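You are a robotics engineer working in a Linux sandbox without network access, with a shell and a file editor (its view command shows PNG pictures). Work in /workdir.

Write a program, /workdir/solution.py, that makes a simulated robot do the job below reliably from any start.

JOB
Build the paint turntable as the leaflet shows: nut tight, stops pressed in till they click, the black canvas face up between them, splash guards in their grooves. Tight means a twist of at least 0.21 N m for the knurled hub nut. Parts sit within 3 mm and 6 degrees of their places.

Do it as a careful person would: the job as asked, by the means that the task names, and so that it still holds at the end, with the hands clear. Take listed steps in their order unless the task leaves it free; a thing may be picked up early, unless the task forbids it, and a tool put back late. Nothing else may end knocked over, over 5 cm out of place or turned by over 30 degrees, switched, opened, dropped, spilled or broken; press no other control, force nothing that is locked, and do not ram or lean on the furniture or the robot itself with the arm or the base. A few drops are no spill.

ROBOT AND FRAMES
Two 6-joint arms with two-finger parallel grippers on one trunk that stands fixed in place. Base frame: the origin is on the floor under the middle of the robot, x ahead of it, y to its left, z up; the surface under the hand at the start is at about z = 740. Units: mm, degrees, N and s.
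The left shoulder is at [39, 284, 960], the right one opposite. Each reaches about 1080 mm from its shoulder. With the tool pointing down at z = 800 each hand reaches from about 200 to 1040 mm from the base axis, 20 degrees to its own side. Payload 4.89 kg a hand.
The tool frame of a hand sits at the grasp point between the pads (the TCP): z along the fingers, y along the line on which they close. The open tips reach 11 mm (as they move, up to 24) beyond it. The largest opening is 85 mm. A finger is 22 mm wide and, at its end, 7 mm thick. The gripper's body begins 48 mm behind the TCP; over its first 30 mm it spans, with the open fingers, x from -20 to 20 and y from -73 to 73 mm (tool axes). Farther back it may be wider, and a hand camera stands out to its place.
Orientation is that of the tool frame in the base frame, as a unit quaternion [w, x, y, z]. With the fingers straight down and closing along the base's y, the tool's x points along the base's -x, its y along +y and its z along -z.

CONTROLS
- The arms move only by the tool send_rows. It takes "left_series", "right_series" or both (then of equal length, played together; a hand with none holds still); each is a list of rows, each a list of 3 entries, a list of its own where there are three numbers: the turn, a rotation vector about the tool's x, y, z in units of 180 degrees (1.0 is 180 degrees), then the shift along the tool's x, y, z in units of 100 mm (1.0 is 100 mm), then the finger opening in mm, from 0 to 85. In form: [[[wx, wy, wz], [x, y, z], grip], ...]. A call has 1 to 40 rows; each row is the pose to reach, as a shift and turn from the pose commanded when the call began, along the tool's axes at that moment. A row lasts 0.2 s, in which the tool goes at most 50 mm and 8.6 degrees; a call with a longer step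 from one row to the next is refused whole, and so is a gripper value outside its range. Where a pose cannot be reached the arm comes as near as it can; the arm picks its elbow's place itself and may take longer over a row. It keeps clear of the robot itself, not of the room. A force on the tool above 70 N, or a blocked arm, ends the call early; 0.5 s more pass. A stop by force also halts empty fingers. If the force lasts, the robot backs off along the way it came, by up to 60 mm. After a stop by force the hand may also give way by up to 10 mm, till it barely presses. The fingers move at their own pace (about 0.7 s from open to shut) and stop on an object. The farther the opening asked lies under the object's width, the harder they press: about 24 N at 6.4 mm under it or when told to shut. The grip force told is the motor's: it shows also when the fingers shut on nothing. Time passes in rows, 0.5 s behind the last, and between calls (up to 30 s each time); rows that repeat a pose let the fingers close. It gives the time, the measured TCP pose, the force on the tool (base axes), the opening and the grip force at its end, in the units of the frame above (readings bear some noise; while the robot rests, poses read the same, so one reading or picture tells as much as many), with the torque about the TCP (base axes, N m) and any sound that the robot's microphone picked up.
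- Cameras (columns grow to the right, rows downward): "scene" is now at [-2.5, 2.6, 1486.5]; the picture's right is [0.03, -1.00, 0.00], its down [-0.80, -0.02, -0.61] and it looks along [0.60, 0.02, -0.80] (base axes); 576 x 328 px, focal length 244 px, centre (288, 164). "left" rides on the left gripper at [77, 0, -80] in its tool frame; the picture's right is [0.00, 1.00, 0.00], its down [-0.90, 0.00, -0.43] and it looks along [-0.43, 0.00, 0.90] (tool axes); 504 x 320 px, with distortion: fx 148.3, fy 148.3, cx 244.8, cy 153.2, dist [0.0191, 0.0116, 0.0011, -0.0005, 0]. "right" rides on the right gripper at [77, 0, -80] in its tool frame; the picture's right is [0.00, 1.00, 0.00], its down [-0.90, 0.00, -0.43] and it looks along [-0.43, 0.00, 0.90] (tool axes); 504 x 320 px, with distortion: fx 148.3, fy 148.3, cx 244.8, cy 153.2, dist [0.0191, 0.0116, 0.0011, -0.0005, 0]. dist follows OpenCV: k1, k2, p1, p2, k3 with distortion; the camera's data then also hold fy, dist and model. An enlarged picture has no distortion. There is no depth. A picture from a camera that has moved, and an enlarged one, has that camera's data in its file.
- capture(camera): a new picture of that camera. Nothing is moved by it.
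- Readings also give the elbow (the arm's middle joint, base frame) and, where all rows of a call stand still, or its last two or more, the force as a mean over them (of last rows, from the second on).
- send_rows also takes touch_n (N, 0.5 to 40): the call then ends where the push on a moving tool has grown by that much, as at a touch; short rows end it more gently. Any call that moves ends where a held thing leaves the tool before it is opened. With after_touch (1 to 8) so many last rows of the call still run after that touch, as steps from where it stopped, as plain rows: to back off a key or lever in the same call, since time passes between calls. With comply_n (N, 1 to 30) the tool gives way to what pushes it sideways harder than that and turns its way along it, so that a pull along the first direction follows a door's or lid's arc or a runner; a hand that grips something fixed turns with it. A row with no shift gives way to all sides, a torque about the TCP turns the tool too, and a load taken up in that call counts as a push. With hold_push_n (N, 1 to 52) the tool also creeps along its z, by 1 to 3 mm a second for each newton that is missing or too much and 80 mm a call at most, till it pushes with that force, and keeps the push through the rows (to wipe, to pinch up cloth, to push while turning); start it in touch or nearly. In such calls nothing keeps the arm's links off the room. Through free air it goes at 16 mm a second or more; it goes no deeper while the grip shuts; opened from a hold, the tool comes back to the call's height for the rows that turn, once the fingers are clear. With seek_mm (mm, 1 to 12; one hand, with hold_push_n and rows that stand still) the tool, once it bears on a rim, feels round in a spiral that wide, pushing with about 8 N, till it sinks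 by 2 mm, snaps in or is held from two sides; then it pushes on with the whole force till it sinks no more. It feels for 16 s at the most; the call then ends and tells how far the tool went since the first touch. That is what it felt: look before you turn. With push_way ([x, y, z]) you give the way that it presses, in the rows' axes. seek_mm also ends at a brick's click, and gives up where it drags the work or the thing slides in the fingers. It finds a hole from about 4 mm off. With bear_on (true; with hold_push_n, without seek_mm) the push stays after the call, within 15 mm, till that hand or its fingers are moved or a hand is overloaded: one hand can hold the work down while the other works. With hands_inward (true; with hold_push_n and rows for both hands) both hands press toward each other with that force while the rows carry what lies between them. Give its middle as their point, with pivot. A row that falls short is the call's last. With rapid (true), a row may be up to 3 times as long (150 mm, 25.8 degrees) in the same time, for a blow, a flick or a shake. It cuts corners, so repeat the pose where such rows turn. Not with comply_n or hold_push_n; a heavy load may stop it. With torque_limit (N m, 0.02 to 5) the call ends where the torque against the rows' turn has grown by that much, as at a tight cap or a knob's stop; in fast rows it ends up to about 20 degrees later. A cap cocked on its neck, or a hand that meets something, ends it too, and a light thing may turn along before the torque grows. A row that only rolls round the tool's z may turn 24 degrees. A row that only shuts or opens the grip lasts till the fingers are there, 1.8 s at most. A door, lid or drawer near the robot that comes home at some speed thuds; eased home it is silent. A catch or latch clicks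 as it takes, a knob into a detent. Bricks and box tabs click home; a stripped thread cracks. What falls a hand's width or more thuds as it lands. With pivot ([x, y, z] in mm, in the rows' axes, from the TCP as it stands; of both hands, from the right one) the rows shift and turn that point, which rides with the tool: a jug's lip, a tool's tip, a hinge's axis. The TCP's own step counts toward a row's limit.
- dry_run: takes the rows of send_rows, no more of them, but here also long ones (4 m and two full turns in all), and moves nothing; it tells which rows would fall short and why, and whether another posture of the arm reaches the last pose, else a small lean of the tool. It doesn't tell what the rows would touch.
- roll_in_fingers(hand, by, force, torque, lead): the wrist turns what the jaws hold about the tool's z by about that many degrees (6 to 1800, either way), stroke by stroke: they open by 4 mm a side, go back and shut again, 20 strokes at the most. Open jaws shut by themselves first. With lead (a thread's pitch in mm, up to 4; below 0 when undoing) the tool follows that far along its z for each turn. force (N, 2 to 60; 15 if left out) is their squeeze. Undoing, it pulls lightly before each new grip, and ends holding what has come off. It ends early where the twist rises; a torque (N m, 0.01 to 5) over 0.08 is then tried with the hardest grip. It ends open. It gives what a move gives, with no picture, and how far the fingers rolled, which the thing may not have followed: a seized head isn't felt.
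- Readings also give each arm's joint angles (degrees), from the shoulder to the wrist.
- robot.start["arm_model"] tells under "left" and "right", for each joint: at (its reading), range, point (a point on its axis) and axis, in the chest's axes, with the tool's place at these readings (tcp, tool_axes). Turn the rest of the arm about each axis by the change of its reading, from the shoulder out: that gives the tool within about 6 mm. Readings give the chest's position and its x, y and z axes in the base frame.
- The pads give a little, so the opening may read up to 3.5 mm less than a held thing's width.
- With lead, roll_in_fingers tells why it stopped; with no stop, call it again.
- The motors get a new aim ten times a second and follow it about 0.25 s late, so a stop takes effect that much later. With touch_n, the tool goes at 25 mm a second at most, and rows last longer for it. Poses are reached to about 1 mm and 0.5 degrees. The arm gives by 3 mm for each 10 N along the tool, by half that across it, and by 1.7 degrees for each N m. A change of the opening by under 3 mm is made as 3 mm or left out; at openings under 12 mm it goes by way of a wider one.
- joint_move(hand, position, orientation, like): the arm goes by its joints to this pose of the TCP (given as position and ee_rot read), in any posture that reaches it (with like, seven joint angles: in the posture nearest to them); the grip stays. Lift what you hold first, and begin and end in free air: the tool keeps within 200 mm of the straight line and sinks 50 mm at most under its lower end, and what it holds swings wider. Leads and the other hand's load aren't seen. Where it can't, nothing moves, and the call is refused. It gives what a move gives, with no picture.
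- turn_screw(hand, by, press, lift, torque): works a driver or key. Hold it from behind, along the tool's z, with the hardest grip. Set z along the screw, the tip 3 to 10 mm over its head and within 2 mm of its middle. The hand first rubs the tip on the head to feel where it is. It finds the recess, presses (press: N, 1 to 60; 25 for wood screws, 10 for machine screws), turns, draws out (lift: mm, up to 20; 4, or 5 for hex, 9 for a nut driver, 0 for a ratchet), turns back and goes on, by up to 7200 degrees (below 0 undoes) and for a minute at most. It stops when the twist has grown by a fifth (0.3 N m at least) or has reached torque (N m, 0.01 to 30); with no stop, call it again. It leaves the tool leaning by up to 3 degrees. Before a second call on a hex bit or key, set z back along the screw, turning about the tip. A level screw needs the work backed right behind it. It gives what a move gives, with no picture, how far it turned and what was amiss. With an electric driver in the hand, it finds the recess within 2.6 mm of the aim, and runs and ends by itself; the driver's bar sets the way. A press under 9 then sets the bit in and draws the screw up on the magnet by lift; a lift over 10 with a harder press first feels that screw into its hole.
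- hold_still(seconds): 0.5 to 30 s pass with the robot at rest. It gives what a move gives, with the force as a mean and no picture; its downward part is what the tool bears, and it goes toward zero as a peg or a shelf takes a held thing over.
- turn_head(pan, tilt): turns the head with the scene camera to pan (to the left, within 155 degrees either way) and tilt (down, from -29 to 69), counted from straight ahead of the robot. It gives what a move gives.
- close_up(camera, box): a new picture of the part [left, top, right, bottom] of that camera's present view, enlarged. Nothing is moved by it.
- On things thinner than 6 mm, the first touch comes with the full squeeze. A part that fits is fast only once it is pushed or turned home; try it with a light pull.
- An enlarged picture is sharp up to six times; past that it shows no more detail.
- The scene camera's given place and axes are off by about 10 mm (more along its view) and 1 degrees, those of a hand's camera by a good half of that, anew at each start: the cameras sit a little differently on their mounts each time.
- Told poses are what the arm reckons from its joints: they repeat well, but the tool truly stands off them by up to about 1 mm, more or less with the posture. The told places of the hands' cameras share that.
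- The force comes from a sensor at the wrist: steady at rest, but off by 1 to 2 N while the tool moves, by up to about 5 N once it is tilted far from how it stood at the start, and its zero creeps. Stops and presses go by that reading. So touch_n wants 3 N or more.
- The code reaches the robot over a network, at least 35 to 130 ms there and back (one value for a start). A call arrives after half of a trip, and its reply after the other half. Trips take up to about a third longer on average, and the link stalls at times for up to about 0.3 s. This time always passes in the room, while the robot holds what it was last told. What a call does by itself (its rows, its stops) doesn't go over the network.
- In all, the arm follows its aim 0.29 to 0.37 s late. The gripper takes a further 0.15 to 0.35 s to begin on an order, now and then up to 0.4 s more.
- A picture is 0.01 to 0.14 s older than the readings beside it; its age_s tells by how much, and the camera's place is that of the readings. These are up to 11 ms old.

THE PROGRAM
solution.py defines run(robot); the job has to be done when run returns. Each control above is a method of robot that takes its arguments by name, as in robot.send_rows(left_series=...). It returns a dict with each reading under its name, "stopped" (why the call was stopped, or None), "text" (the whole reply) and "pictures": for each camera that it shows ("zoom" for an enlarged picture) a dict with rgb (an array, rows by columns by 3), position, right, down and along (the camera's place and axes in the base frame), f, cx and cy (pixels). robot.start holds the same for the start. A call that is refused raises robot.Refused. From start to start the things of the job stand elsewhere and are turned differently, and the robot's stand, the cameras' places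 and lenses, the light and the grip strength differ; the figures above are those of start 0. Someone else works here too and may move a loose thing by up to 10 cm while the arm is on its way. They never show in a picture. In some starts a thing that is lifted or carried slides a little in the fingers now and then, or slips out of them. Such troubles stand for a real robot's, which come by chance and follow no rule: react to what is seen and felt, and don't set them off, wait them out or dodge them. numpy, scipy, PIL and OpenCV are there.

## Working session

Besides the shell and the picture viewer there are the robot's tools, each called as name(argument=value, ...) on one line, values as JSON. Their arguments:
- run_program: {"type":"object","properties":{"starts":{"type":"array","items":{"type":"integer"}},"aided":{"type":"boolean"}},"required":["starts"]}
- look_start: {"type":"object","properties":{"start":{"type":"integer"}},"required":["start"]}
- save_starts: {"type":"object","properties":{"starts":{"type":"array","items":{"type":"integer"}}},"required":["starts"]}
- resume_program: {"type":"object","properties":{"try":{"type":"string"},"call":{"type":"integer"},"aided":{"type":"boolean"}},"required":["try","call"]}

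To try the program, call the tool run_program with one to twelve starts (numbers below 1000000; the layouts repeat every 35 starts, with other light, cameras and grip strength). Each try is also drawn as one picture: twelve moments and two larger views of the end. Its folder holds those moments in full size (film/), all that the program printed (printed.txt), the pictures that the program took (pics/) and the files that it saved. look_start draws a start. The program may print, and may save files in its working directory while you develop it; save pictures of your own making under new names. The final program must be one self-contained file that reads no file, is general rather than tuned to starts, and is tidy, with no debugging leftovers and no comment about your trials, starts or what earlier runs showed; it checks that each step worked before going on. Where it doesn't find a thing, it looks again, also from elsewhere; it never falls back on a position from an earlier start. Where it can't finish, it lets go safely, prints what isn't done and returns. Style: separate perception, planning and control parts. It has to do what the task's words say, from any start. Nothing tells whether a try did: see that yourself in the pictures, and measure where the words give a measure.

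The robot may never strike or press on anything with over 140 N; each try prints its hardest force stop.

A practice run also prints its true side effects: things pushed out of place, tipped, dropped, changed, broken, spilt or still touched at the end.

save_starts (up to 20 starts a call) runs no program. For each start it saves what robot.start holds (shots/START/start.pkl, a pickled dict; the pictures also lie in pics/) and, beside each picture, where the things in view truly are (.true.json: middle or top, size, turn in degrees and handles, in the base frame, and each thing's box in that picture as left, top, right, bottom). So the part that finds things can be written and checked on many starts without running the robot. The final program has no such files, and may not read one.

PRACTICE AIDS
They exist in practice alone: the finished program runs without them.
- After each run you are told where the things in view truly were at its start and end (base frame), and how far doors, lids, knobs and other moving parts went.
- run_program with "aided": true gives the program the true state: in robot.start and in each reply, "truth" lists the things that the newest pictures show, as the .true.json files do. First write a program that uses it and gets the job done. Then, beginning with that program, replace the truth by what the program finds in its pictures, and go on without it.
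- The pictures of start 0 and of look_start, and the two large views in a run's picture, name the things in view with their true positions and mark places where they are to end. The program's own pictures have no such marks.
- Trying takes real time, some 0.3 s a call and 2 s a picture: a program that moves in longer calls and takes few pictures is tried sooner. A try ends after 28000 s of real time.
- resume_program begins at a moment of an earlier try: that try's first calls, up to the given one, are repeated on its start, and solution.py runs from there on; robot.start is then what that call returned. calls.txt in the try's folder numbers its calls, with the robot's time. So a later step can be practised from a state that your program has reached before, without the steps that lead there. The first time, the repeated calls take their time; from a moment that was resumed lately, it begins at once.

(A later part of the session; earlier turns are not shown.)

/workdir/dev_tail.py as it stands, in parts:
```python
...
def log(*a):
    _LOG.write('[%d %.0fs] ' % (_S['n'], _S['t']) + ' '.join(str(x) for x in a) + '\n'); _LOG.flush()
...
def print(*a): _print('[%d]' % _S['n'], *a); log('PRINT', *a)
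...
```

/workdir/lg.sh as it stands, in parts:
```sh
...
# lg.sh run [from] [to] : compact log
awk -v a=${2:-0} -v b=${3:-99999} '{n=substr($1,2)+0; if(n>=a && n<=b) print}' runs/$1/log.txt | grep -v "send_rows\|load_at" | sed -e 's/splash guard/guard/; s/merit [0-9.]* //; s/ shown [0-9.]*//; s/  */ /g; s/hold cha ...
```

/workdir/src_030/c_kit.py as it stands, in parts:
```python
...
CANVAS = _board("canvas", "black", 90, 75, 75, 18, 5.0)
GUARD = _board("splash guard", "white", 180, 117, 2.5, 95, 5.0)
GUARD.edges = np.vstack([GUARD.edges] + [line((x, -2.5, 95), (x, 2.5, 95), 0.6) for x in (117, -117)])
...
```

```bash
cd /workdir; for s in 37 44 47; do echo == $s; awk '/DROP flat/{f=1} /DROP lean/{f=0} f' runs/030_start$s/log.txt | grep -v "resting\|found again" | sed -e 's/merit [0-9.]* //; s/ shown [0-9.]*//; s/  */ /g; s/sup .*moved/mv/' | cut -c1-200 | head -52; done
```

```text
== 37
== 44
[62 169s] DROP flat washer [ 886.21 -189.6 770.3 ]
[64 172s] PRINT washer: dropped
[71 196s] plan washer right cost 3.3 wide 47 
[72 196s] sight r washer mv [0.45 0.15] 0.0 | err [1.3 0.2 0. ] yaw 0.0 truetilt 0
[73 199s] send_rows [('r', [886.4, -187.9, 762.2], [0.2, 0.0, 0.0], 46.7)] 
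[74 200s] seize r washer False width 25.6 force 0.0 tool [ 886.8 -187.8 765.6] [ 0. 0. -1.]
[76 204s] PRINT washer: the fingers did not get round it
[83 227s] plan washer right cost 3.4 wide 47 
[84 227s] sight r washer mv [0.41 0.05] -0.0 | err [1.4 0.9 0. ] yaw 0.0 truetilt 0
[85 230s] send_rows [('r', [886.3, -187.5, 762.9], [0.1, 0.1, 0.5], 47.2)] 
[86 232s] seize r washer False width 25.9 force 0.1 tool [ 886.7 -187.1 765.5] [-0. -0. -1.]
[88 236s] PRINT washer: the fingers did not get round it
[95 268s] plan washer right cost 3.4 wide 47 
[96 268s] sight r washer mv [ 0.25 -0.08] 0.0 | err [1.7 0.4 0. ] yaw 0.0 truetilt 0
[97 271s] send_rows [('r', [880.4, -187.3, 762.2], [0.1, 0.2, 0.1], 47.2)] 
[98 273s] seize r washer False width 25.9 force 0.1 tool [ 880.6 -187.5 765.6] [ 0.01 -0. -1. ]
[100 276s] PRINT washer: the fingers did not get round it
[107 298s] plan washer right cost 3.5 wide 47 
[108 298s] sight r washer mv [0.44 0.12] -0.0 | err [1.9 0.5 0. ] yaw 0.0 truetilt 0
[109 301s] send_rows [('r', [887.2, -187.1, 762.4], [0.5, 0.1, 0.1], 47.2)] 
[110 306s] seize r washer False width 26.4 force 0.0 tool [ 887.3 -186.6 765.6] [ 0.01 0. -1. ]
[112 310s] PRINT washer: the fingers did not get round it
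[119 332s] plan washer right cost 3.5 wide 47 
[120 332s] sight r washer mv [0.05 0.29] -0.0 | err [1.6 0.5 0. ] yaw 0.0 truetilt 0
[121 335s] send_rows [('r', [886.7, -186.5, 762.3], [-0.1, 0.2, 0.4], 47.2)] 
[122 340s] seize r washer False width 26.4 force 0.5 tool [ 886.9 -186.4 765.6] [ 0. 0. -1.]
[124 344s] PRINT washer: the fingers did not get round it
[131 365s] plan washer right cost 3.5 wide 47 
[132 365s] sight r washer mv [0.02 0.51] -0.0 | err [1.4 0.8 0. ] yaw 0.0 truetilt 0
[133 368s] send_rows [('r', [887.0, -186.8, 762.0], [0.5, 0.2, 0.0], 47.2)] 
[134 369s] seize r washer False width 26.4 force 0.0 tool [ 888.8 -186.6 765.5] [ 0. -0. -1.]
[136 373s] PRINT washer: the fingers did not get round it
[143 393s] plan washer right cost 3.4 wide 47 
[144 393s] sight r washer mv [0.32 0.22] 0.0 | err [1.8 0.7 0. ] yaw 0.0 truetilt 0
[145 396s] send_rows [('r', [893.4, -188.2, 762.4], [0.4, -0.1, 0.0], 47.2)] 
[146 398s] seize r washer True width 32.8 force 24.2 tool [ 893.4 -188.3 763.4] [ 0. 0. -1.]
[149 403s] sight r base mv [ 0.1 -0.04] 0.0 | err [1.4 0.5 0.5] yaw -0.0 truetilt 0
[151 404s] load r washer sup 0.97 col 1.00 n 110 (2 fits) hold change [-0.78 0.88 0. ] [ 0.3 0.51 -0. ] | err [ 2.3 1.2 -0.6] yaw 0.0 truetilt 2
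[155 410s] send_rows [('r', [706.0, -110.4, 782.8], [2.9, -0.1, -0.2], 32.8)] 
[155 410s] lower True off [0.25 0.32 2.41]
[158 413s] sight r washer mv [ 0.19 -0.31] -0.0 | err [1.6 0.2 0. ] yaw 0.0 truetilt 0
[161 430s] plan washer left cost 2.1 wide 47 
[162 430s] sight l washer mv [-0.09 -1.02] -0.0 | err [ 1.1 -0.6 0. ] yaw 0.0 truetilt 0
[163 433s] send_rows [('l', [888.8, 21.4, 775.9], [-0.2, -0.7, -0.3], 47.2)] 
[164 435s] seize l washer True width 32.8 force 24.0 tool [888.9 21.4 776. ] [ 0.13 -0.03 -0.99]
== 47
[48 136s] DROP flat washer [834.75 70.49 770.2 ]
[50 139s] PRINT washer: dropped
[57 164s] plan washer left cost 2.7 wide 47 
[58 164s] sight l washer mv [-0.02 0.39] 0.0 | err [ 0.4 -0.9 0. ] yaw 0.0 truetilt 0
[59 168s] send_rows [('l', [834.8, 71.3, 761.9], [-0.5, 1.0, 0.2], 47.2)] 
[60 169s] seize l washer False width 25.9 force 0.0 tool [834.9 70.8 765. ] [ 0. 0. -1.]
[62 173s] PRINT washer: the fingers did not get round it
[69 199s] plan washer left cost 2.7 wide 47 
[70 199s] sight l washer mv [0.01 0.12] -0.0 | err [ 0.6 -1.1 0. ] yaw 0.0 truetilt 0
[71 202s] send_rows [('l', [834.9, 71.5, 762.4], [0.4, -0.1, 0.0], 47.2)] 
[72 204s] seize l washer False width 25.9 force 0.0 tool [835.2 71.4 764.7] [ 0. -0.01 -1. ]
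[74 208s] PRINT washer: the fingers did not get round it
[81 236s] plan washer left cost 2.7 wide 47 
[82 236s] sight l washer mv [-0.23 0.1 ] 0.0 | err [ 0.4 -0.6 0. ] yaw 0.0 truetilt 0
[83 239s] send_rows [('l', [834.3, 68.4, 761.8], [0.5, 0.2, -0.2], 46.7)] 
[84 240s] seize l washer False width 25.9 force 0.2 tool [834.4 68.1 764.7] [-0. -0. -1.]
[86 244s] PRINT washer: the fingers did not get round it
[93 270s] plan washer left cost 2.7 wide 47 
[94 270s] sight l washer mv [-0.25 -0.31] -0.0 | err [ 0.5 -1.1 0. ] yaw 0.0 truetilt 0
[95 273s] send_rows [('l', [834.8, 67.9, 761.8], [-0.3, 0.6, -0.1], 46.7)] 
[96 275s] seize l washer False width 25.9 force 0.1 tool [834.9 68. 765. ] [ 0. -0.01 -1. ]
[98 279s] PRINT washer: the fingers did not get round it
[105 306s] plan washer left cost 2.8 wide 47 
[106 306s] sight l washer mv [-0.01 0.48] -0.0 | err [ 0.1 -0.9 0. ] yaw 0.0 truetilt 0
[107 309s] send_rows [('l', [835.9, 69.4, 761.8], [0.1, 0.3, 0.2], 46.7)] 
[109 312s] seize l washer False width 25.9 force 0.3 tool [835.2 69.6 764.9] [ 0. -0. -1.]
[111 315s] PRINT washer: the fingers did not get round it
[118 338s] plan washer left cost 2.8 wide 47 
[119 338s] sight l washer mv [0.18 0.02] 0.0 | err [ 0.9 -1.4 0. ] yaw 0.0 truetilt 0
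[120 342s] send_rows [('l', [834.7, 69.7, 762.8], [0.0, 0.3, 0.4], 47.2)] 
[121 343s] seize l washer False width 25.9 force 0.3 tool [835. 69.6 764.8] [ 0. -0. -1.]
[123 347s] PRINT washer: the fingers did not get round it
[132 382s] plan washer right cost 3.9 wide 47 
[133 382s] sight r washer mv [0.23 1.91] -0.0 | err [0.4 0.8 0. ] yaw 0.0 truetilt 0
[135 387s] send_rows [('r', [836.2, 71.7, 763.6], [-0.4, -0.6, 1.1], 47.2)] 
[136 390s] seize r washer False width 22.4 force 1.5 tool [836.5 72.2 768. ] [ 0.27 0. -0.96]
[138 393s] PRINT washer: the fingers did not get round it
[147 426s] plan washer left cost 2.7 wide 47 
[148 426s] sight l washer mv [ 0.73 -1.71] -0.0 | err [ 0.7 -1.3 0. ] yaw 0.0 truetilt 0
[150 430s] send_rows [('l', [835.8, 70.8, 762.2], [0.1, 0.6, 0.2], 47.2)] 
[151 432s] seize l washer False width 26.9 force 0.0 tool [836.2 70.5 764.7] [ 0. 0. -1.]
[153 436s] PRINT washer: the fingers did not get round it
[162 474s] plan washer right cost 4.0 wide 47 
[163 474s] sight r washer mv [-0.25 1.73] 0.0 | err [0.4 0.9 0. ] yaw 0.0 truetilt 0
[164 478s] send_rows [('r', [836.2, 72.6, 763.5], [-0.1, 0.2, 1.9], 47.2)] stopped in row 12 (right hand): the force on the tool changed by as much as was asked; the commanded pose now 
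[165 480s] seize r washer True width 32.8 force 17.6 tool [836.1 72.6 765.5] [ 0.25 -0.07 -0.97]
[168 485s] sight r base mv [0.41 0.13] 0.0 | err [-0. 0.9 0.5] yaw -0.0 truetilt 0
[170 486s] load r washer sup 0.94 col 1.00 n 107 (2 fits) hold change [-0.81 1.55 0. ] [-0.03 0.31 0. ] | err [ 0.3 1.4 -0.2] yaw 0.0 truetilt 0
[172 490s] send_rows [('r', [654.9, 89.5, 784.6], [0.2, 0.5, 1.2], 32.8)] 
[172 490s] lower True off [0.21 0.3 2.3 ]
[175 493s] sight r washer mv [0.32 0.13] 0.0 | err [0.3 1. 0. ] yaw 0.0 truetilt 0
[177 509s] plan washer left cost 1.6 wide 47 
```

```bash
cd /workdir; awk '/ERR/{f=1} f' runs/030_start40/log.txt | sed -e 's/merit [0-9.]* //; s/ shown [0-9.]*//; s/  */ /g; s/splash guard/guard/' | cut -c1-170 | head -75
```

```text
[230 594s] ERR (0, 0, 0, 0)
[232 606s] plan guard right cost 1.2 wide 22 
[233 606s] sight r guard sup 0.99 col 0.91 n 120 (1 fits) moved [2.63 1.18] 0.0 | err [1.8 0.5 0.5] yaw 0.0 truetilt 0
[235 610s] send_rows [('r', [394.6, -257.9, 842.5], [-0.1, -0.5, -0.4], 22.0)] 
[236 612s] seize r guard True width 4.7 force 23.5 tool [ 394.6 -257.9 842.5] [ 0. -0. -1.]
[239 620s] sight r base sup 0.91 col 0.98 n 259 (1 fits) moved [ 2.88 -0.71] 0.1 | err [ 1.6 -0. 0.5] yaw 0.1 truetilt 0
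[243 637s] load r guard sup 0.87 col 1.00 n 128 (2 fits) hold change [-0.24 0.4 -1.12] [ 0. 0.19 -0.01] | err [-0. 2. 1.5] yaw 0.0 truetilt 0
[245 640s] load_at [-1.4 0.45 -0.09] [-0.1, -0.4, -1.4] [0.05, -0.01, 0.01] z 925.3 off [-0.02 0.15 0.38]
[246 641s] load_at [-1.8 1.18 0.91] [0.6, -0.8, -1.8] [0.13, 0.1, 0.0] z 923.3 off [ 0.08 0.05 -0.12]
[247 643s] load_at [-1.3 1.36 0.09] [0.1, -1.1, -1.3] [0.15, 0.01, 0.01] z 923.3 off [0.28 0.35 0.48]
[248 645s] load_at [-1.3 0.73 1.55] [0.7, -0.5, -1.3] [0.08, 0.17, -0.01] z 922.3 off [ 0.18 0.35 -0.82]
[249 647s] load_at [-0.7 -0.09 0.73] [0.3, -0.1, -0.7] [-0.01, 0.08, 0.02] z 923.3 off [-0.32 -0.45 0.28]
[250 649s] load_at [-0.3 0.09 0.09] [0.1, -0.2, -0.3] [0.01, 0.01, 0.0] z 923.3 off [-0.12 0.05 0.58]
[251 651s] load_at [-0.1 -0.18 1.91] [-0.9, 0.1, -0.1] [-0.02, 0.21, -0.13] z 923.3 off [-0.02 0.15 -1.12]
[252 653s] load_at [-0.7 2.45 0.91] [0.6, -1.8, -0.7] [0.27, 0.1, 0.01] z 923.3 off [0.18 0.05 0.38]
[253 656s] load_at [-0.9 0.45 -0.45] [-0.5, -1.1, -0.9] [0.05, -0.05, -0.01] z 923.3 off [-0.52 -0.55 0.08]
[254 657s] load_at [ 1.6 0.73 -0.18] [-0.3, -2.1, 1.6] [0.08, -0.02, -0.01] z 922.3 off [-0.12 0.45 1.28]
[255 659s] load_at [ 0.3 -0.18 1. ] [0.7, 0.9, 0.3] [-0.02, 0.11, 0.02] z 923.3 off [ 0.58 -0.05 -0.92]
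[256 661s] load_at [-0.2 -0.27 1.36] [1.0, -0.9, -0.2] [-0.03, 0.15, 0.02] z 923.3 off [-0.82 -0.45 -0.12]
[257 664s] load_at [-1.6 2. 0. ] [0.0, -1.7, -1.6] [0.22, 0.0, 0.01] z 923.3 off [ 0.68 0.45 -0.22]
[258 666s] load_at [-0.9 2.27 0.09] [0.2, -0.9, -0.9] [0.25, 0.01, -0.02] z 923.3 off [ 0.08 -0.15 0.48]
[259 668s] load_at [-1.2 1.91 1.18] [0.9, -1.4, -1.2] [0.21, 0.13, 0.01] z 923.3 off [-0.32 0.45 -0.72]
[260 670s] load_at [-1.6 1.91 -0.09] [-0.2, -1.5, -1.6] [0.21, -0.01, 0.01] z 923.3 off [-0.02 -0.25 0.48]
[261 672s] load_at [-0.7 0.64 0.73] [0.4, -0.4, -0.7] [0.07, 0.08, 0.02] z 923.3 off [-0.02 0.25 -0.22]
[262 674s] load_at [ 0.6 -0.73 0.09] [0.6, -0.5, 0.6] [-0.08, 0.01, 0.05] z 923.3 off [-0.32 -0.45 0.28]
[263 676s] load_at [-0.4 1.55 0.73] [0.5, -1.2, -0.4] [0.17, 0.08, 0.04] z 923.3 off [ 0.58 0.25 -0.12]
[264 679s] load_at [-1.2 0.45 0.27] [0.2, -0.3, -1.2] [0.05, 0.03, 0.0] z 923.3 off [-0.32 0.25 -0.42]
[265 680s] load_at [1. 0.73 2.18] [-0.9, 0.2, 1.0] [0.08, 0.24, -0.05] z 922.3 off [-0.12 0.25 0.58]
[266 682s] load_at [-1.2 0.82 1.09] [0.7, -0.7, -1.2] [0.09, 0.12, -0.02] z 923.3 off [ 0.08 -0.55 -0.62]
[267 684s] load_at [-0.5 2.18 -0.45] [-0.6, -1.0, -0.5] [0.24, -0.05, 0.01] z 923.3 off [0.08 0.25 0.28]
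[268 687s] load_at [-1.4 0.36 0.73] [0.5, -0.6, -1.4] [0.04, 0.08, 0.02] z 923.3 off [-0.22 0.35 -0.22]
[269 688s] load_at [ 1.2 -1.91 1.27] [-0.2, 0.3, 1.2] [-0.21, 0.14, -0.05] z 922.3 off [0.18 0.15 0.78]
[270 690s] load_at [ 0.4 -0.36 0.55] [0.1, -0.2, 0.4] [-0.04, 0.06, -0.02] z 923.3 off [-0.22 -0.15 -0.22]
[270 690s] entry at probe None
[270 690s] lower False off [ 0.62 -2.21 70.77]
[273 693s] sight r base sup 0.91 col 0.93 n 255 (1 fits) moved [ 0.1 -0.24] -0.0 | err [ 1.7 -0.2 0.5] yaw 0.0 truetilt 0
[278 711s] load r guard sup 0.89 col 1.00 n 128 (2 fits) hold change [ 0.7 -0.04 -0.06] [ 0.08 0.31 -0.01] | err [-0.3 1.7 0.8] yaw 0.0 truetilt 1
[280 714s] load_at [-1.3 1.18 0.18] [0.2, -1.1, -1.3] [0.13, 0.02, 0.01] z 925.2 off [-0.84 0.04 0.14]
[281 715s] load_at [ 0.2 -0.18 1. ] [0.6, -1.3, 0.2] [-0.02, 0.11, 0.01] z 923.2 off [0.26 0.34 0.24]
[282 717s] load_at [ 1.6 -1.45 0.55] [0.3, 0.6, 1.6] [-0.16, 0.06, -0.01] z 923.2 off [ 0.26 -0.15 0.24]
[283 720s] load_at [ 2.2 -2.18 -0.73] [-0.5, 0.4, 2.2] [-0.24, -0.08, 0.0] z 923.2 off [-0.34 0.33 0.34]
[284 722s] load_at [ 2. -1.09 1.09] [0.7, 0.0, 2.0] [-0.12, 0.12, 0.02] z 923.2 off [-0.43 -0.46 0.64]
[285 724s] load_at [ 1.4 -2. 1. ] [0.6, 0.3, 1.4] [-0.22, 0.11, -0.01] z 923.2 off [ 0.25 0.64 -0.36]
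[286 726s] load_at [ 1.6 -2. 0.27] [0.2, 0.1, 1.6] [-0.22, 0.03, 0.0] z 923.2 off [-0.03 -0.55 0.24]
[287 728s] load_at [ 1.6 -1.55 1.45] [1.1, -0.1, 1.6] [-0.17, 0.16, 0.01] z 923.2 off [-0.33 0.33 0.44]
[288 730s] load_at [ 3.1 -1.45 0.91] [0.9, 0.5, 3.1] [-0.16, 0.1, 0.01] z 923.2 off [0.55 0.05 0.14]
[289 733s] load_at [ 2.4 -0.36 1.36] [-0.8, -0.4, 2.4] [-0.04, 0.15, 0.05] z 923.2 off [-0.25 -0.07 -0.26]
[290 735s] load_at [1.5 2.82 0.82] [0.2, -1.7, 1.5] [0.31, 0.09, 0.02] z 923.2 off [-0.14 0.06 -0.66]
[291 737s] load_at [0.5 1.18 2. ] [-0.7, -0.4, 0.5] [0.13, 0.22, 0.16] z 923.2 off [-0.64 0.12 -0.36]
[292 739s] load_at [0.6 0. 0.27] [0.3, -1.1, 0.6] [0.0, 0.03, -0.01] z 923.2 off [ 1.47 -0.14 -0.16]
[293 741s] load_at [ 1.4 -1. 0.45] [0.7, 0.2, 1.4] [-0.11, 0.05, 0.03] z 923.2 off [-0.53 0.12 0.14]
[294 744s] load_at [-1.2 0.64 0.18] [0.2, -0.6, -1.2] [0.07, 0.02, 0.0] z 923.2 off [-0.05 -0.24 -0.16]
[295 745s] load_at [1. 1.36 0.73] [1.4, 0.5, 1.0] [0.15, 0.08, -0.11] z 922.2 off [-0.25 0.16 0.04]
[296 747s] load_at [1.3 1.36 0.27] [0.0, 0.2, 1.3] [0.15, 0.03, 0.01] z 923.2 off [-0.15 0.02 0.24]
[297 749s] load_at [0.8 0.18 1. ] [-0.1, -0.4, 0.8] [0.02, 0.11, 0.02] z 923.2 off [-0.02 0.14 -0.06]
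[298 752s] load_at [ 0.1 -0.18 0.18] [0.3, -0.2, 0.1] [-0.02, 0.02, 0.0] z 923.2 off [ 0.14 -0.26 -0.16]
[299 754s] load_at [-0.9 1.18 0.64] [0.5, -1.0, -0.9] [0.13, 0.07, 0.01] z 923.2 off [-0.12 -0.05 -0.66]
[300 755s] load_at [-0.7 1.09 0.55] [0.5, -0.9, -0.7] [0.12, 0.06, 0.02] z 922.2 off [-0.12 -0.05 0.34]
[301 757s] load_at [-0.3 -0.55 1.55] [-0.5, -0.4, -0.3] [-0.06, 0.17, -0.09] z 921.2 off [-0.72 -0.05 0.34]
[302 759s] load_at [2. 1. 0.] [0.2, -1.1, 2.0] [0.11, 0.0, 0.0] z 923.2 off [1.18 0.53 0.34]
[303 761s] load_at [-0.7 -1.45 0.27] [0.0, 1.0, -0.7] [-0.16, 0.03, 0.02] z 923.2 off [-0.46 0.15 -0.66]
[304 763s] load_at [-0.7 0.27 0.27] [0.2, -0.4, -0.7] [0.03, 0.03, 0.02] z 923.2 off [ 0.14 -0.47 0.04]
[304 763s] entry at probe None
[304 763s] lower False off [ 0.74 -2.91 70.96]
[307 766s] sight r base sup 0.91 col 0.88 n 257 (1 fits) moved [0.06 0.16] -0.0 | err [ 1.8 -0.1 0.5] yaw 0.0 truetilt 0
[311 783s] load r guard sup 0.86 col 1.00 n 128 (2 fits) hold change [ 0.4 -0.1 0.02] [0. 0.5 0.01] | err [-0.3 2.3 1.4] yaw 0.0 truetilt 1
[314 786s] load_at [-0.7 -0.09 1.27] [1.1, 0.2, -0.7] [-0.01, 0.14, 0.0] z 925.0 off [-0.34 -0.39 -0.04]
[315 788s] load_at [-0.8 1.18 1.09] [0.5, -1.0, -0.8] [0.13, 0.12, 0.01] z 923.0 off [0.36 0.31 0.06]
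[316 790s] load_at [0.1 0.18 0.55] [0.4, -0.4, 0.1] [0.02, 0.06, 0.0] z 923.0 off [-0.24 0. 0.26]
[317 792s] load_at [ 2.2 -1.64 1. ] [0.5, 0.2, 2.2] [-0.18, 0.11, 0.0] z 923.0 off [ 0.26 -0.08 0.56]
[318 794s] load_at [0.8 1.36 1.18] [0.3, -0.7, 0.8] [0.15, 0.13, -0.02] z 923.0 off [ 0.05 0.11 -0.64]
[319 797s] load_at [-0.7 0.73 0.45] [0.4, -0.8, -0.7] [0.08, 0.05, 0.01] z 923.0 off [-0.14 0.41 0.36]
[320 799s] load_at [-0.9 1. -0.09] [-0.1, -0.8, -0.9] [0.11, -0.01, 0.0] z 923.0 off [ 0.15 -0.6 -0.34]
[321 801s] load_at [2.3 2.73 0.82] [-1.4, -0.9, 2.3] [0.3, 0.09, -0.04] z 923.0 off [-0.45 0.42 0.16]
[322 804s] load_at [1. 1.82 0.18] [-0.1, -0.6, 1.0] [0.2, 0.02, 0.01] z 923.0 off [0.16 0.3 0.06]
```

```bash
cd /workdir; ls runs/030_start40 | head -20; sed -n 236,246p runs/030_start40/calls.txt | cut -c1-300; for s in 37 40 44 47; do echo == $s; awk '/ERR/{f=1} f' runs/030_start$s/log.txt | grep "ERR\|entry at\|lower" | sed 's/  */ /g' | cut -c1-70 | tr '\n' ';' | cut -c1-1800; echo; done
```

```text
calls.txt
cases.pkl
film
film.png
log.txt
pics
printed.txt
solution.py
state_01.json
state_02.json
state_13.json
236 611.5 s send_rows
237 615.0 s send_rows
238 619.8 s send_rows
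239 619.9 s close_up
240 621.5 s send_rows
241 629.4 s send_rows
242 629.5 s close_up
243 636.9 s send_rows
244 638.0 s send_rows
245 639.5 s send_rows
246 641.0 s send_rows
== 37
[311 914s] ERR (0, 0, 0, 0);[353 1005s] entry at probe None;[353 1005s] lower False off [-1.27 1.52 71.38];[393 1083s] entry at probe None;[393 1083s] lower False off [-0.44 2.88 66.76];[438 1170s] entry at probe None;[438 1170s] lower False off [-1.72 1.74 70.61];[457 1203s] entry at probe (0, (0, 0));[458 1208s] lower True off [-0.26 -0.54 0.13];[461 1211s] ERR (0, 2, 0, 0);[499 1296s] entry at probe None;[499 1296s] lower False off [ 0.39 0.07 69.42];[543 1383s] entry at probe None;[543 1383s] lower False off [-2.19 -1.18 71.34];[578 1455s] entry at probe None;[578 1455s] lower False off [-2.24 -0.88 71.33];[611 1524s] entry at probe None;[611 1524s] lower False off [-2.74 -0.35 69.64];[650 1603s] entry at probe None;[650 1603s] lower False off [-2.25 -0.98 69.75];[685 1673s] entry at probe None;[685 1673s] lower False off [-1.99 -1.23 70.31];[717 1741s] entry at probe None;[717 1741s] lower False off [-0.2 -0.02 70.88];[749 1809s] entry at probe None;[749 1809s] lower False off [-2.78 -0.23 69.75];[758 1832s] lower True off [ 0.24 -1.98 4.33];[760 1835s] ERR (0, 2, 0, 0);[797 1918s] entry at probe None;[797 1918s] lower False off [-1.3 0.38 70.12];[833 1991s] entry at probe None;[833 1991s] lower False off [-3.38 -1.64 69.42];[854 2030s] entry at probe (2, (0, -1.1));[855 2035s] lower True off [ 0.51 -1.35 1.91];[858 2038s] ERR (1.5, 0, 0, 0);[904 2135s] entry at probe (19, (-2, 1.1));[905 2140s] lower True off [ 1.88 2.28 -0.41];[908 2143s] ERR (0, 0, 0, 0.5);[961 2252s] entry at probe (20, (-2, -1.1));[962 2257s] lower True off [-0.98 -1.54 1.9 ];

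== 40
[230 594s] ERR (0, 0, 0, 0);[270 690s] entry at probe None;[270 690s] lower False off [ 0.62 -2.21 70.77];[304 763s] entry at probe None;[304 763s] lower False off [ 0.74 -2.91 70.96];[338 836s] entry at probe None;[338 836s] lower False off [ 0.74 -1.31 70.78];[381 922s] entry at probe None;[381 922s] lower False off [ 0.89 -2.16 70.9 ];[414 992s] entry at probe None;[414 992s] lower False off [ 0.66 -2.92 70.53];[454 1073s] entry at probe (19, (-2, 1.1));[455 1078s] lower True off [-1.32 -2.01 1.82];[458 1081s] ERR (0, 2, 0, 0);[504 1186s] entry at probe None;[504 1186s] lower False off [-3.18 -0.99 67.59];[550 1274s] entry at probe None;[550 1274s] lower False off [-1.86 -0.92 70.62];[567 1304s] entry at probe (0, (0, 0));[568 1309s] lower True off [ 0.65 -0.29 0.72];[571 1312s] ERR (1.5, 0, 0, 0);[624 1421s] entry at probe None;[624 1421s] lower False off [-1.34 2.95 70.44];[646 1458s] entry at probe (3, (1, 0));[647 1463s] lower True off [-0.24 -1.28 0.14];[650 1466s] ERR (0, 0, 0, 0.5);[698 1572s] entry at probe None;[698 1572s] lower False off [-2.82 -1.31 69.74];[743 1663s] entry at probe None;[743 1663s] lower False off [-2.64 -0.41 69.79];[763 1706s] entry at probe (2, (0, -1.1));[764 1711s] lower True off [ 0.1 -1.09 -0.31];

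== 44
[200 535s] ERR (0, 0, 0, 0);[247 640s] entry at probe None;[247 640s] lower False off [ 1.21 -3.66 70.49];[296 731s] entry at probe None;[296 731s] lower False off [ 0.77 -3.4 69.66];[334 805s] entry at probe None;[334 805s] lower False off [ 0.56 -1.29 71.13];[353 842s] entry at probe (2, (0, -1.1));[354 847s] lower True off [1.51 0.71 0.68];[357 850s] ERR (0, 2, 0, 0);[396 941s] entry at probe None;[396 941s] lower False off [-3.25 -0.79 69.74];[430 1006s] entry at probe None;[430 1006s] lower False off [-2.25 -0.2 69.85];[471 1083s] entry at probe None;[471 1083s] lower False off [-1.77 -0.47 70.65];[500 1136s] entry at probe (10, (0, -2.2));[501 1141s] lower True off [ 0.53 -2.16 1.03];[504 1144s] ERR (1.5, 0, 0, 0);[557 1243s] entry at probe None;[557 1243s] lower False off [-0.86 3.27 69.89];[597 1315s] entry at probe None;[597 1315s] lower False off [-0.36 2.19 70.36];[634 1382s] entry at probe None;[634 1382s] lower False off [-0.28 2.09 69.46];[666 1443s] entry at probe None;[666 1443s] lower False off [-1.11 3.64 70.1 ];[700 1506s] entry at probe None;[700 1506s] lower False off [-0.85 2.81 70.7 ];[735 1573s] entry at probe None;[735 1573s] lower False off [-0.58 1.76 70.87];[767 1634s] entry at probe None;[767 1634s] lower False off [-1.41 0.81 70.88];[802 1699s] entry at probe None;[802 1699s] lower False off [-0.71 1.16 69.79];[809 1720s] lower True off [-0.01 -0.05 3.68];[811 1723s] ERR (1.5, 0, 0, 0);[852 1803s] entry at probe None;[852 1803s] lower False off [-1.12 2.47 69. ];[889 1871s] entry at probe None;[889 1871s] lower False off [ 0.56 1.76 70.23];[924 1936s] entry at probe None;[924 1936s] lower False off [-0.76 1.69 69.27];[956 1997s] entry at probe None;[956 1997s] lower False off [-0.99 2.74 70.18];[996 2069s] entry at probe None;[996 2069s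] lo

== 47
[276 818s] ERR (0, 0, 0, 0);[322 921s] entry at probe None;[322 921s] lower False off [-0.56 1.22 70.25];[362 999s] entry at probe None;[362 999s] lower False off [-0.39 2.02 67.24];[413 1095s] entry at probe None;[413 1095s] lower False off [-1.39 1.47 68.65];[462 1187s] entry at probe None;[462 1187s] lower False off [-1.26 1.2 69.16];[481 1221s] entry at probe (0, (0, 0));[482 1226s] lower True off [ 0.86 -0.13 1.04];[485 1230s] ERR (0, 2, 0, 0);[522 1316s] entry at probe None;[522 1316s] lower False off [-1.37 -0.21 70.11];[558 1391s] entry at probe None;[558 1391s] lower False off [-2.96 -1.05 69.94];[602 1476s] entry at probe None;[602 1476s] lower False off [-1.4 -0.75 69.05];[639 1554s] entry at probe None;[639 1554s] lower False off [-2.38 -0.55 70.66];[684 1640s] entry at probe None;[684 1640s] lower False off [-1.42 -0.29 69.66];[721 1717s] entry at probe None;[721 1717s] lower False off [-1.76 -1.78 65.68];[757 1792s] entry at probe None;[757 1792s] lower False off [-2.31 -0.5 71.46];[793 1867s] entry at probe None;[793 1867s] lower False off [-2.47 -1.19 70.19];[803 1891s] lower False off [-0.14 0.91 23.86];[809 1911s] lower True off [-0.2 -1.37 1.5 ];[811 1914s] ERR (0, 2, 0, 0);[867 2030s] entry at probe None;[867 2030s] lower False off [-2.27 -0.86 71.41];[905 2108s] entry at probe None;[905 2108s] lower False off [-1.6 -0.82 70.19];[960 2212s] entry at probe None;[960 2212s] lower False off [-1.85 -0.88 70.84];[1006 2299s] entry at probe None;[1006 2299s] lower False off [-2.08 -0.91 70.4 ];[1047 2382s] entry at probe None;[1047 2382s] lower False off [-2.2 -0.72 69.53];[1082 2453s] entry at probe None;[1082 2453s] lower False off [-1.08 -1.19 68.68];[1107 2501s] entry at probe (6, (1, -1.1));[1108 2506s] lower True off [ 2.12 -0.99 1.39];[1111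 2509s] E
```

```bash
cd /workdir; cat > t33.py <<'E'
import re,numpy as np
np.set_printoptions(precision=2,suppress=True)
for s in (37,40,44,47):
    rows=[]
    for l in open(f'runs/030_start{s}/log.txt'):
        m=re.match(r'\[(\d+) \d+s\]\s+load_at \[.*?\] \[(.*?)\] \[(.*?)\] z ([\d.]+) off \[(.*?)\]',l)
        if m: rows.append([int(m[1]),*map(float,m[2].split(',')),*map(float,m[3].split(',')),float(m[4]),*map(float,m[5].split())])
    A=np.array(rows); ok=np.diff(A[:,0])==1
    off=A[:,8:11]; F=A[:,1:4]
    print(s,len(A),'off mean',off.mean(0),'sd',off.std(0),'lag1',[round(np.corrcoef(off[:-1][ok,k],off[1:][ok,k])[0,1],2) for k in range(3)],'F sd',F.std(0),'corr F,off',[round(np.corrcoef(F[:,k],off[:,k])[0,1],2) for k in range(3)])
E
python3 t33.py; grep -h "commanded pose now" runs/028_start1/printed.txt | head -2; grep -rn "commanded pose now" runs/0[01]*/printed.txt | head -2 | cut -c1-700
```

```text
37 433 off mean [ 0.02 -0.01  0.13] sd [0.68 0.53 0.87] lag1 [np.float64(-0.25), np.float64(-0.61), np.float64(0.0)] F sd [1.61 1.01 9.34] corr F,off [np.float64(0.51), np.float64(0.38), np.float64(0.18)]
40 360 off mean [-0.02  0.01  0.01] sd [0.38 0.34 0.68] lag1 [np.float64(-0.49), np.float64(-0.35), np.float64(-0.43)] F sd [0.62 0.8  1.41] corr F,off [np.float64(0.06), np.float64(0.11), np.float64(0.43)]
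44 1019 off mean [ 0.   -0.01  0.04] sd [0.43 0.47 1.  ] lag1 [np.float64(-0.45), np.float64(-0.41), np.float64(-0.4)] F sd [0.85 1.31 2.31] corr F,off [np.float64(0.19), np.float64(0.29), np.float64(0.43)]
47 706 off mean [ 0.01 -0.    0.03] sd [0.45 0.4  0.91] lag1 [np.float64(-0.33), np.float64(-0.46), np.float64(-0.42)] F sd [1.01 0.77 3.24] corr F,off [np.float64(0.3), np.float64(0.2), np.float64(0.32)]
runs/008_start2/printed.txt:18:touch 20 [600.3 -59.6 781.8] [0. 0. 0.] [0. 0. 0.] w 20.1 F [-0.1  0.   1.2] 20.8 stopped in row 6 (left hand): the force on the tool changed by as much as was asked; the commanded pose now lies on the row's line, as far along as the tool got
runs/008_start2/printed.txt:29:stopped in row 6 (left hand): the force on the tool changed by as much as was asked; the commanded pose now lies on the row's line, as far along as the tool got
```

```bash
cd /workdir; for s in 44 47; do echo == $s; awk '/DROP lean/{f=1} /ERR/{f=0} f' runs/030_start$s/log.txt | grep -v "send_rows" | sed -e 's/merit [0-9.]* //; s/ shown [0-9.]*//; s/  */ /g; s/sup .*moved/mv/; s/\.0\b//g' | cut -c1-190 | head -52; done
```

```text
== 44
[166 438s] DROP lean washer [873.1 13.61 783.89]
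[168 440s] PRINT washer: dropped
[170 443s] resting washer reach 280 cpu 11 [] | truth [([858, 9, 741], 178, 0), ([705, -110, 758], 120, 0)]
[172 457s] resting washer reach 280 cpu 3 [([706, -110, 759], 0), ([859, 9, 741], 0), ([857, 14, 759], 0)] | truth [([858, 9, 741], 178, 0), ([705, -110, 758], 120, 0)]
[176 468s] resting washer reach 35 cpu 0 [([706, -111, 759], 0)] | truth [([858, 9, 741], 178, 0), ([705, -110, 758], 120, 0)]
[181 479s] resting washer reach 35 cpu 0 [([859, 8, 741], 0)] | truth [([858, 9, 741], 178, 0), ([705, -110, 758], 120, 0)]
[181 479s] found again washer [859.12 8.38 740. ] | err [ 1.1 -0.6 0. ] yaw 0 truetilt 0
[181 479s] PRINT FAILED Cramped('no hand can get at the washer')
[182 490s] plan stop left cost 1.3 wide 39 
[183 490s] sight l stop mv [ 0.42 -0.34] 0 | err [ 1. -0.6 0. ] yaw 0 truetilt 0
[185 495s] seize l stop True width 25.9 force 28.2 tool [497.1 34.4 780.1] [-0. -0. -1.]
[188 500s] DROP tumble stop [526.35 -29.72 784.88]
[190 503s] PRINT stop: dropped
[192 505s] resting stop reach 280 cpu 7 [([444, 33, 770], 163), ([392, 32, 772], 21), ([443, 34, 763], 3)] | truth [([551, -30, 753], -90, 90), ([442, 35, 761], -180, 0), ([388, 35, 761], -1
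[196 520s] resting stop reach 35 cpu 2 [] | truth [([551, -30, 753], -90, 90), ([442, 35, 761], -180, 0), ([388, 35, 761], -180, 0)]
[196 520s] resting stop reach 35 cpu 2 [] | truth [([551, -30, 753], -90, 90), ([442, 35, 761], -180, 0), ([388, 35, 761], -180, 0)]
[200 535s] resting stop reach 35 cpu 2 [([427, 36, 790], 130)] | truth [([551, -30, 753], -90, 90), ([442, 35, 761], -180, 0), ([388, 35, 761], -180, 0)]
[200 535s] found again stop [424.72 33.47 792.51] | err [-13.9 2.6 27. ] yaw 0 truetilt 0
[200 535s] PRINT FAILED Cramped('no hand can get at the stop')
== 47
[182 518s] DROP lean washer [822.87 212.87 783.2 ]
[184 520s] PRINT washer: dropped
[186 522s] resting washer reach 280 cpu 4 [([813, 217, 741], 0), ([811, 217, 758], 0), ([811, 217, 759], 0)] | truth [([812, 218, 744], -173, 11), ([655, 90, 758], -134, 0)]
[190 535s] resting washer reach 35 cpu 5 [([813, 217, 744], 10), ([813, 217, 744], 11), ([813, 217, 741], 0)] | truth [([812, 218, 744], -173, 11), ([655, 90, 758], -134, 0)]
[190 535s] found again washer [812.8 217.64 743.72] | err [ 0.6 -0.4 0.7] yaw 0 truetilt 11
[191 547s] plan washer left cost 4.3 wide 47 
[192 547s] sight l washer mv [-0.1 0.12] -0 | err [ 0.5 -0.2 0.7] yaw 0 truetilt 11
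[194 552s] seize l washer True width 33.6 force 20.7 tool [813.7 218.3 765.5] [-0.33 0.01 -0.94]
[197 557s] sight l base mv [ 0.24 -1.56] 0 | err [ 0.2 -0.6 0.5] yaw -0 truetilt 0
[199 558s] load l washer sup 0.96 col 0.89 n 112 (2 fits) hold change [0.01 0.81 0. ] [-0.03 -0.51 -0.12] | err [ 1. -1. 0.9] yaw 0 truetilt 2
[203 564s] lower True off [ 0.68 -0.3 6.09]
[206 567s] sight l washer mv [ 0.43 -0.72] 0 | err [ 0.6 -0.4 0. ] yaw 0 truetilt 0
[207 572s] plan stop left cost 1.4 wide 39 
[208 572s] sight l stop mv [1.28 0.78] 0 | err [ 1.2 -0.3 0. ] yaw 0 truetilt 0
[211 579s] seize l stop True width 25.9 force 19.9 tool [447.2 234.9 779.9] [-0. 0.01 -1. ]
[214 585s] DROP tumble stop [455.19 169.87 785.21]
[216 588s] PRINT stop: dropped
[218 590s] resting stop reach 280 cpu 8 [([393, 234, 763], 0), ([340, 232, 770], 161), ([393, 233, 766], 9)] | truth [([506, 141, 752], -23, 125), ([392, 235, 761], 180, 0), ([338, 235, 761]
[223 616s] resting stop reach 35 cpu 3 [] | truth [([506, 141, 752], -23, 125), ([392, 235, 761], 180, 0), ([338, 235, 761], 180, 0)]
[223 616s] resting stop reach 35 cpu 3 [] | truth [([506, 141, 752], -23, 125), ([392, 235, 761], 180, 0), ([338, 235, 761], 180, 0)]
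[227 632s] resting stop reach 35 cpu 3 [([337, 234, 764], 18), ([373, 237, 787], 16)] | truth [([506, 141, 752], -23, 125), ([392, 235, 761], 180, 0), ([338, 235, 761], 180, 0)]
[229 638s] resting stop reach 280 cpu 2 [([393, 234, 762], 0), ([340, 234, 762], 0)] | truth [([506, 141, 752], -23, 125), ([392, 235, 761], 180, 0), ([338, 235, 761], 180, 0)]
[234 653s] resting stop reach 35 cpu 3 [] | truth [([506, 141, 752], -23, 125), ([392, 235, 761], 180, 0), ([338, 235, 761], 180, 0)]
[234 653s] resting stop reach 35 cpu 3 [([394, 233, 764], 17)] | truth [([506, 141, 752], -23, 125), ([392, 235, 761], 180, 0), ([338, 235, 761], 180, 0)]
[240 681s] resting stop reach 35 cpu 3 [] | truth [([506, 141, 752], -23, 125), ([392, 235, 761], 180, 0), ([338, 235, 761], 180, 0)]
[240 681s] resting stop reach 35 cpu 3 [] | truth [([506, 141, 752], -23, 125), ([392, 235, 761], 180, 0), ([338, 235, 761], 180, 0)]
[242 690s] resting stop reach 280 cpu 8 [([393, 234, 762], 0), ([339, 234, 762], 0), ([393, 233, 762], 0)] | truth [([506, 141, 752], -23, 125), ([392, 235, 761], 180, 0), ([338, 235, 761], 
[247 712s] resting stop reach 35 cpu 3 [([393, 233, 764], 17)] | truth [([506, 141, 752], -23, 125), ([392, 235, 761], 180, 0), ([338, 235, 761], 180, 0)]
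[253 736s] resting stop reach 35 cpu 2 [([339, 233, 764], 17)] | truth [([506, 141, 752], -23, 125), ([392, 235, 761], 180, 0), ([338, 235, 761], 180, 0)]
[255 744s] resting stop reach 280 cpu 1 [([391, 232, 762], 0), ([338, 232, 762], 0)] | truth [([506, 141, 752], -23, 125), ([392, 235, 761], 180, 0), ([338, 235, 761], 180, 0)]
[259 755s] resting stop reach 35 cpu 2 [([392, 233, 763], 18)] | truth [([506, 141, 752], -23, 125), ([392, 235, 761], 180, 0), ([338, 235, 761], 180, 0)]
[263 768s] resting stop reach 35 cpu 2 [([338, 233, 764], 18)] | truth [([506, 141, 752], -23, 125), ([392, 235, 761], 180, 0), ([338, 235, 761], 180, 0)]
[265 775s] resting stop reach 280 cpu 3 [] | truth [([506, 141, 752], -23, 125), ([392, 235, 761], 180, 0), ([338, 235, 761], 180, 0)]
[267 782s] resting stop reach 280 cpu 8 [([393, 234, 762], 0), ([393, 234, 761], 0), ([393, 234, 761], 0)] | truth [([506, 141, 752], -23, 125), ([392, 235, 761], 180, 0), ([338, 235, 761], 
[272 805s] resting stop reach 35 cpu 3 [([394, 233, 764], 17)] | truth [([506, 141, 752], -23, 125), ([392, 235, 761], 180, 0), ([338, 235, 761], 180, 0)]
[276 818s] resting stop reach 35 cpu 3 [([508, 142, 752], 127), ([508, 142, 752], 127), ([508, 142, 752], 127)] | truth [([506, 141, 752], -23, 125), ([392, 235, 761], 180, 0), ([338, 235, 7
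[276 818s] found again stop [510. 144.7 757.08] | err [ 0.3 -0.6 1. ] yaw 0 truetilt 125
[276 818s] PRINT FAILED Cramped('no hand can get at the stop')
```

```bash
cd /workdir; for d in runs/02[0-9]_* runs/030_*; do [ -f $d/log.txt ] || continue; echo "$d: $(grep -c 'seize.*True' $d/log.txt) lifts; $(grep -n 'left the tool\|slipped out' $d/log.txt | sed 's/.*\[\([0-9]*\) \([0-9]*s\)\]/\1 \2/' | cut -c1-60 | grep PRINT | tr '\n' ';')"; done; sed -n 1,40p runs/030_start44/printed.txt | cut -c1-200 | tail -25
```

```text
runs/023_start0: 0 lifts; 
runs/023_start1: 1 lifts; 
runs/023_start10: 1 lifts; 
runs/023_start8: 12 lifts; 126 242s PRINT looking for the thrust bearing: what the left;
runs/026_start0: 9 lifts; 
runs/026_start1: 11 lifts; 
runs/026_start10: 0 lifts; 
runs/026_start12: 12 lifts; 113 253s PRINT green cross arm: what the left hand held slip;
runs/027_start10: 4 lifts; 
runs/027_start12: 4 lifts; 
runs/027_start2: 4 lifts; 
runs/027_start8: 6 lifts; 
runs/028_start0: 13 lifts; 
runs/028_start1: 16 lifts; 
runs/028_start10: 17 lifts; 95 237s PRINT orange cross arm: what the left hand held slip;
runs/028_start12: 16 lifts; 64 159s PRINT thrust bearing: what the left hand held slippe;
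runs/029_start37: 2 lifts; 
runs/029_start40: 21 lifts; 
runs/029_start44: 1 lifts; 
runs/030_start37: 13 lifts; 118 315s PRINT Again: exp, as stopped in row 1 (left hand): ;127 344s PRINT washer: what the left hand held slipped out;168 471s PRINT washer: what the left hand held slipped out;
runs/030_start40: 9 lifts; 
runs/030_start44: 12 lifts; 1583 3175s PRINT splash guard: what the right hand held slip;
runs/030_start47: 10 lifts; 
[64] washer: dropped
[76] washer: the fingers did not get round it
[88] washer: the fingers did not get round it
[100] washer: the fingers did not get round it
[112] washer: the fingers did not get round it
[124] washer: the fingers did not get round it
[136] washer: the fingers did not get round it
[168] washer: dropped
[181] FAILED Cramped('no hand can get at the washer')
[190] stop: dropped
[200] FAILED Cramped('no hand can get at the stop')
[811] Again: exp, as the splash guard does not go onto its seat.
[1117] Again: exp, as the splash guard does not go onto its seat.
[1430] Again: exp, as the splash guard does not go onto its seat.
[1583] splash guard: what the right hand held slipped out
```

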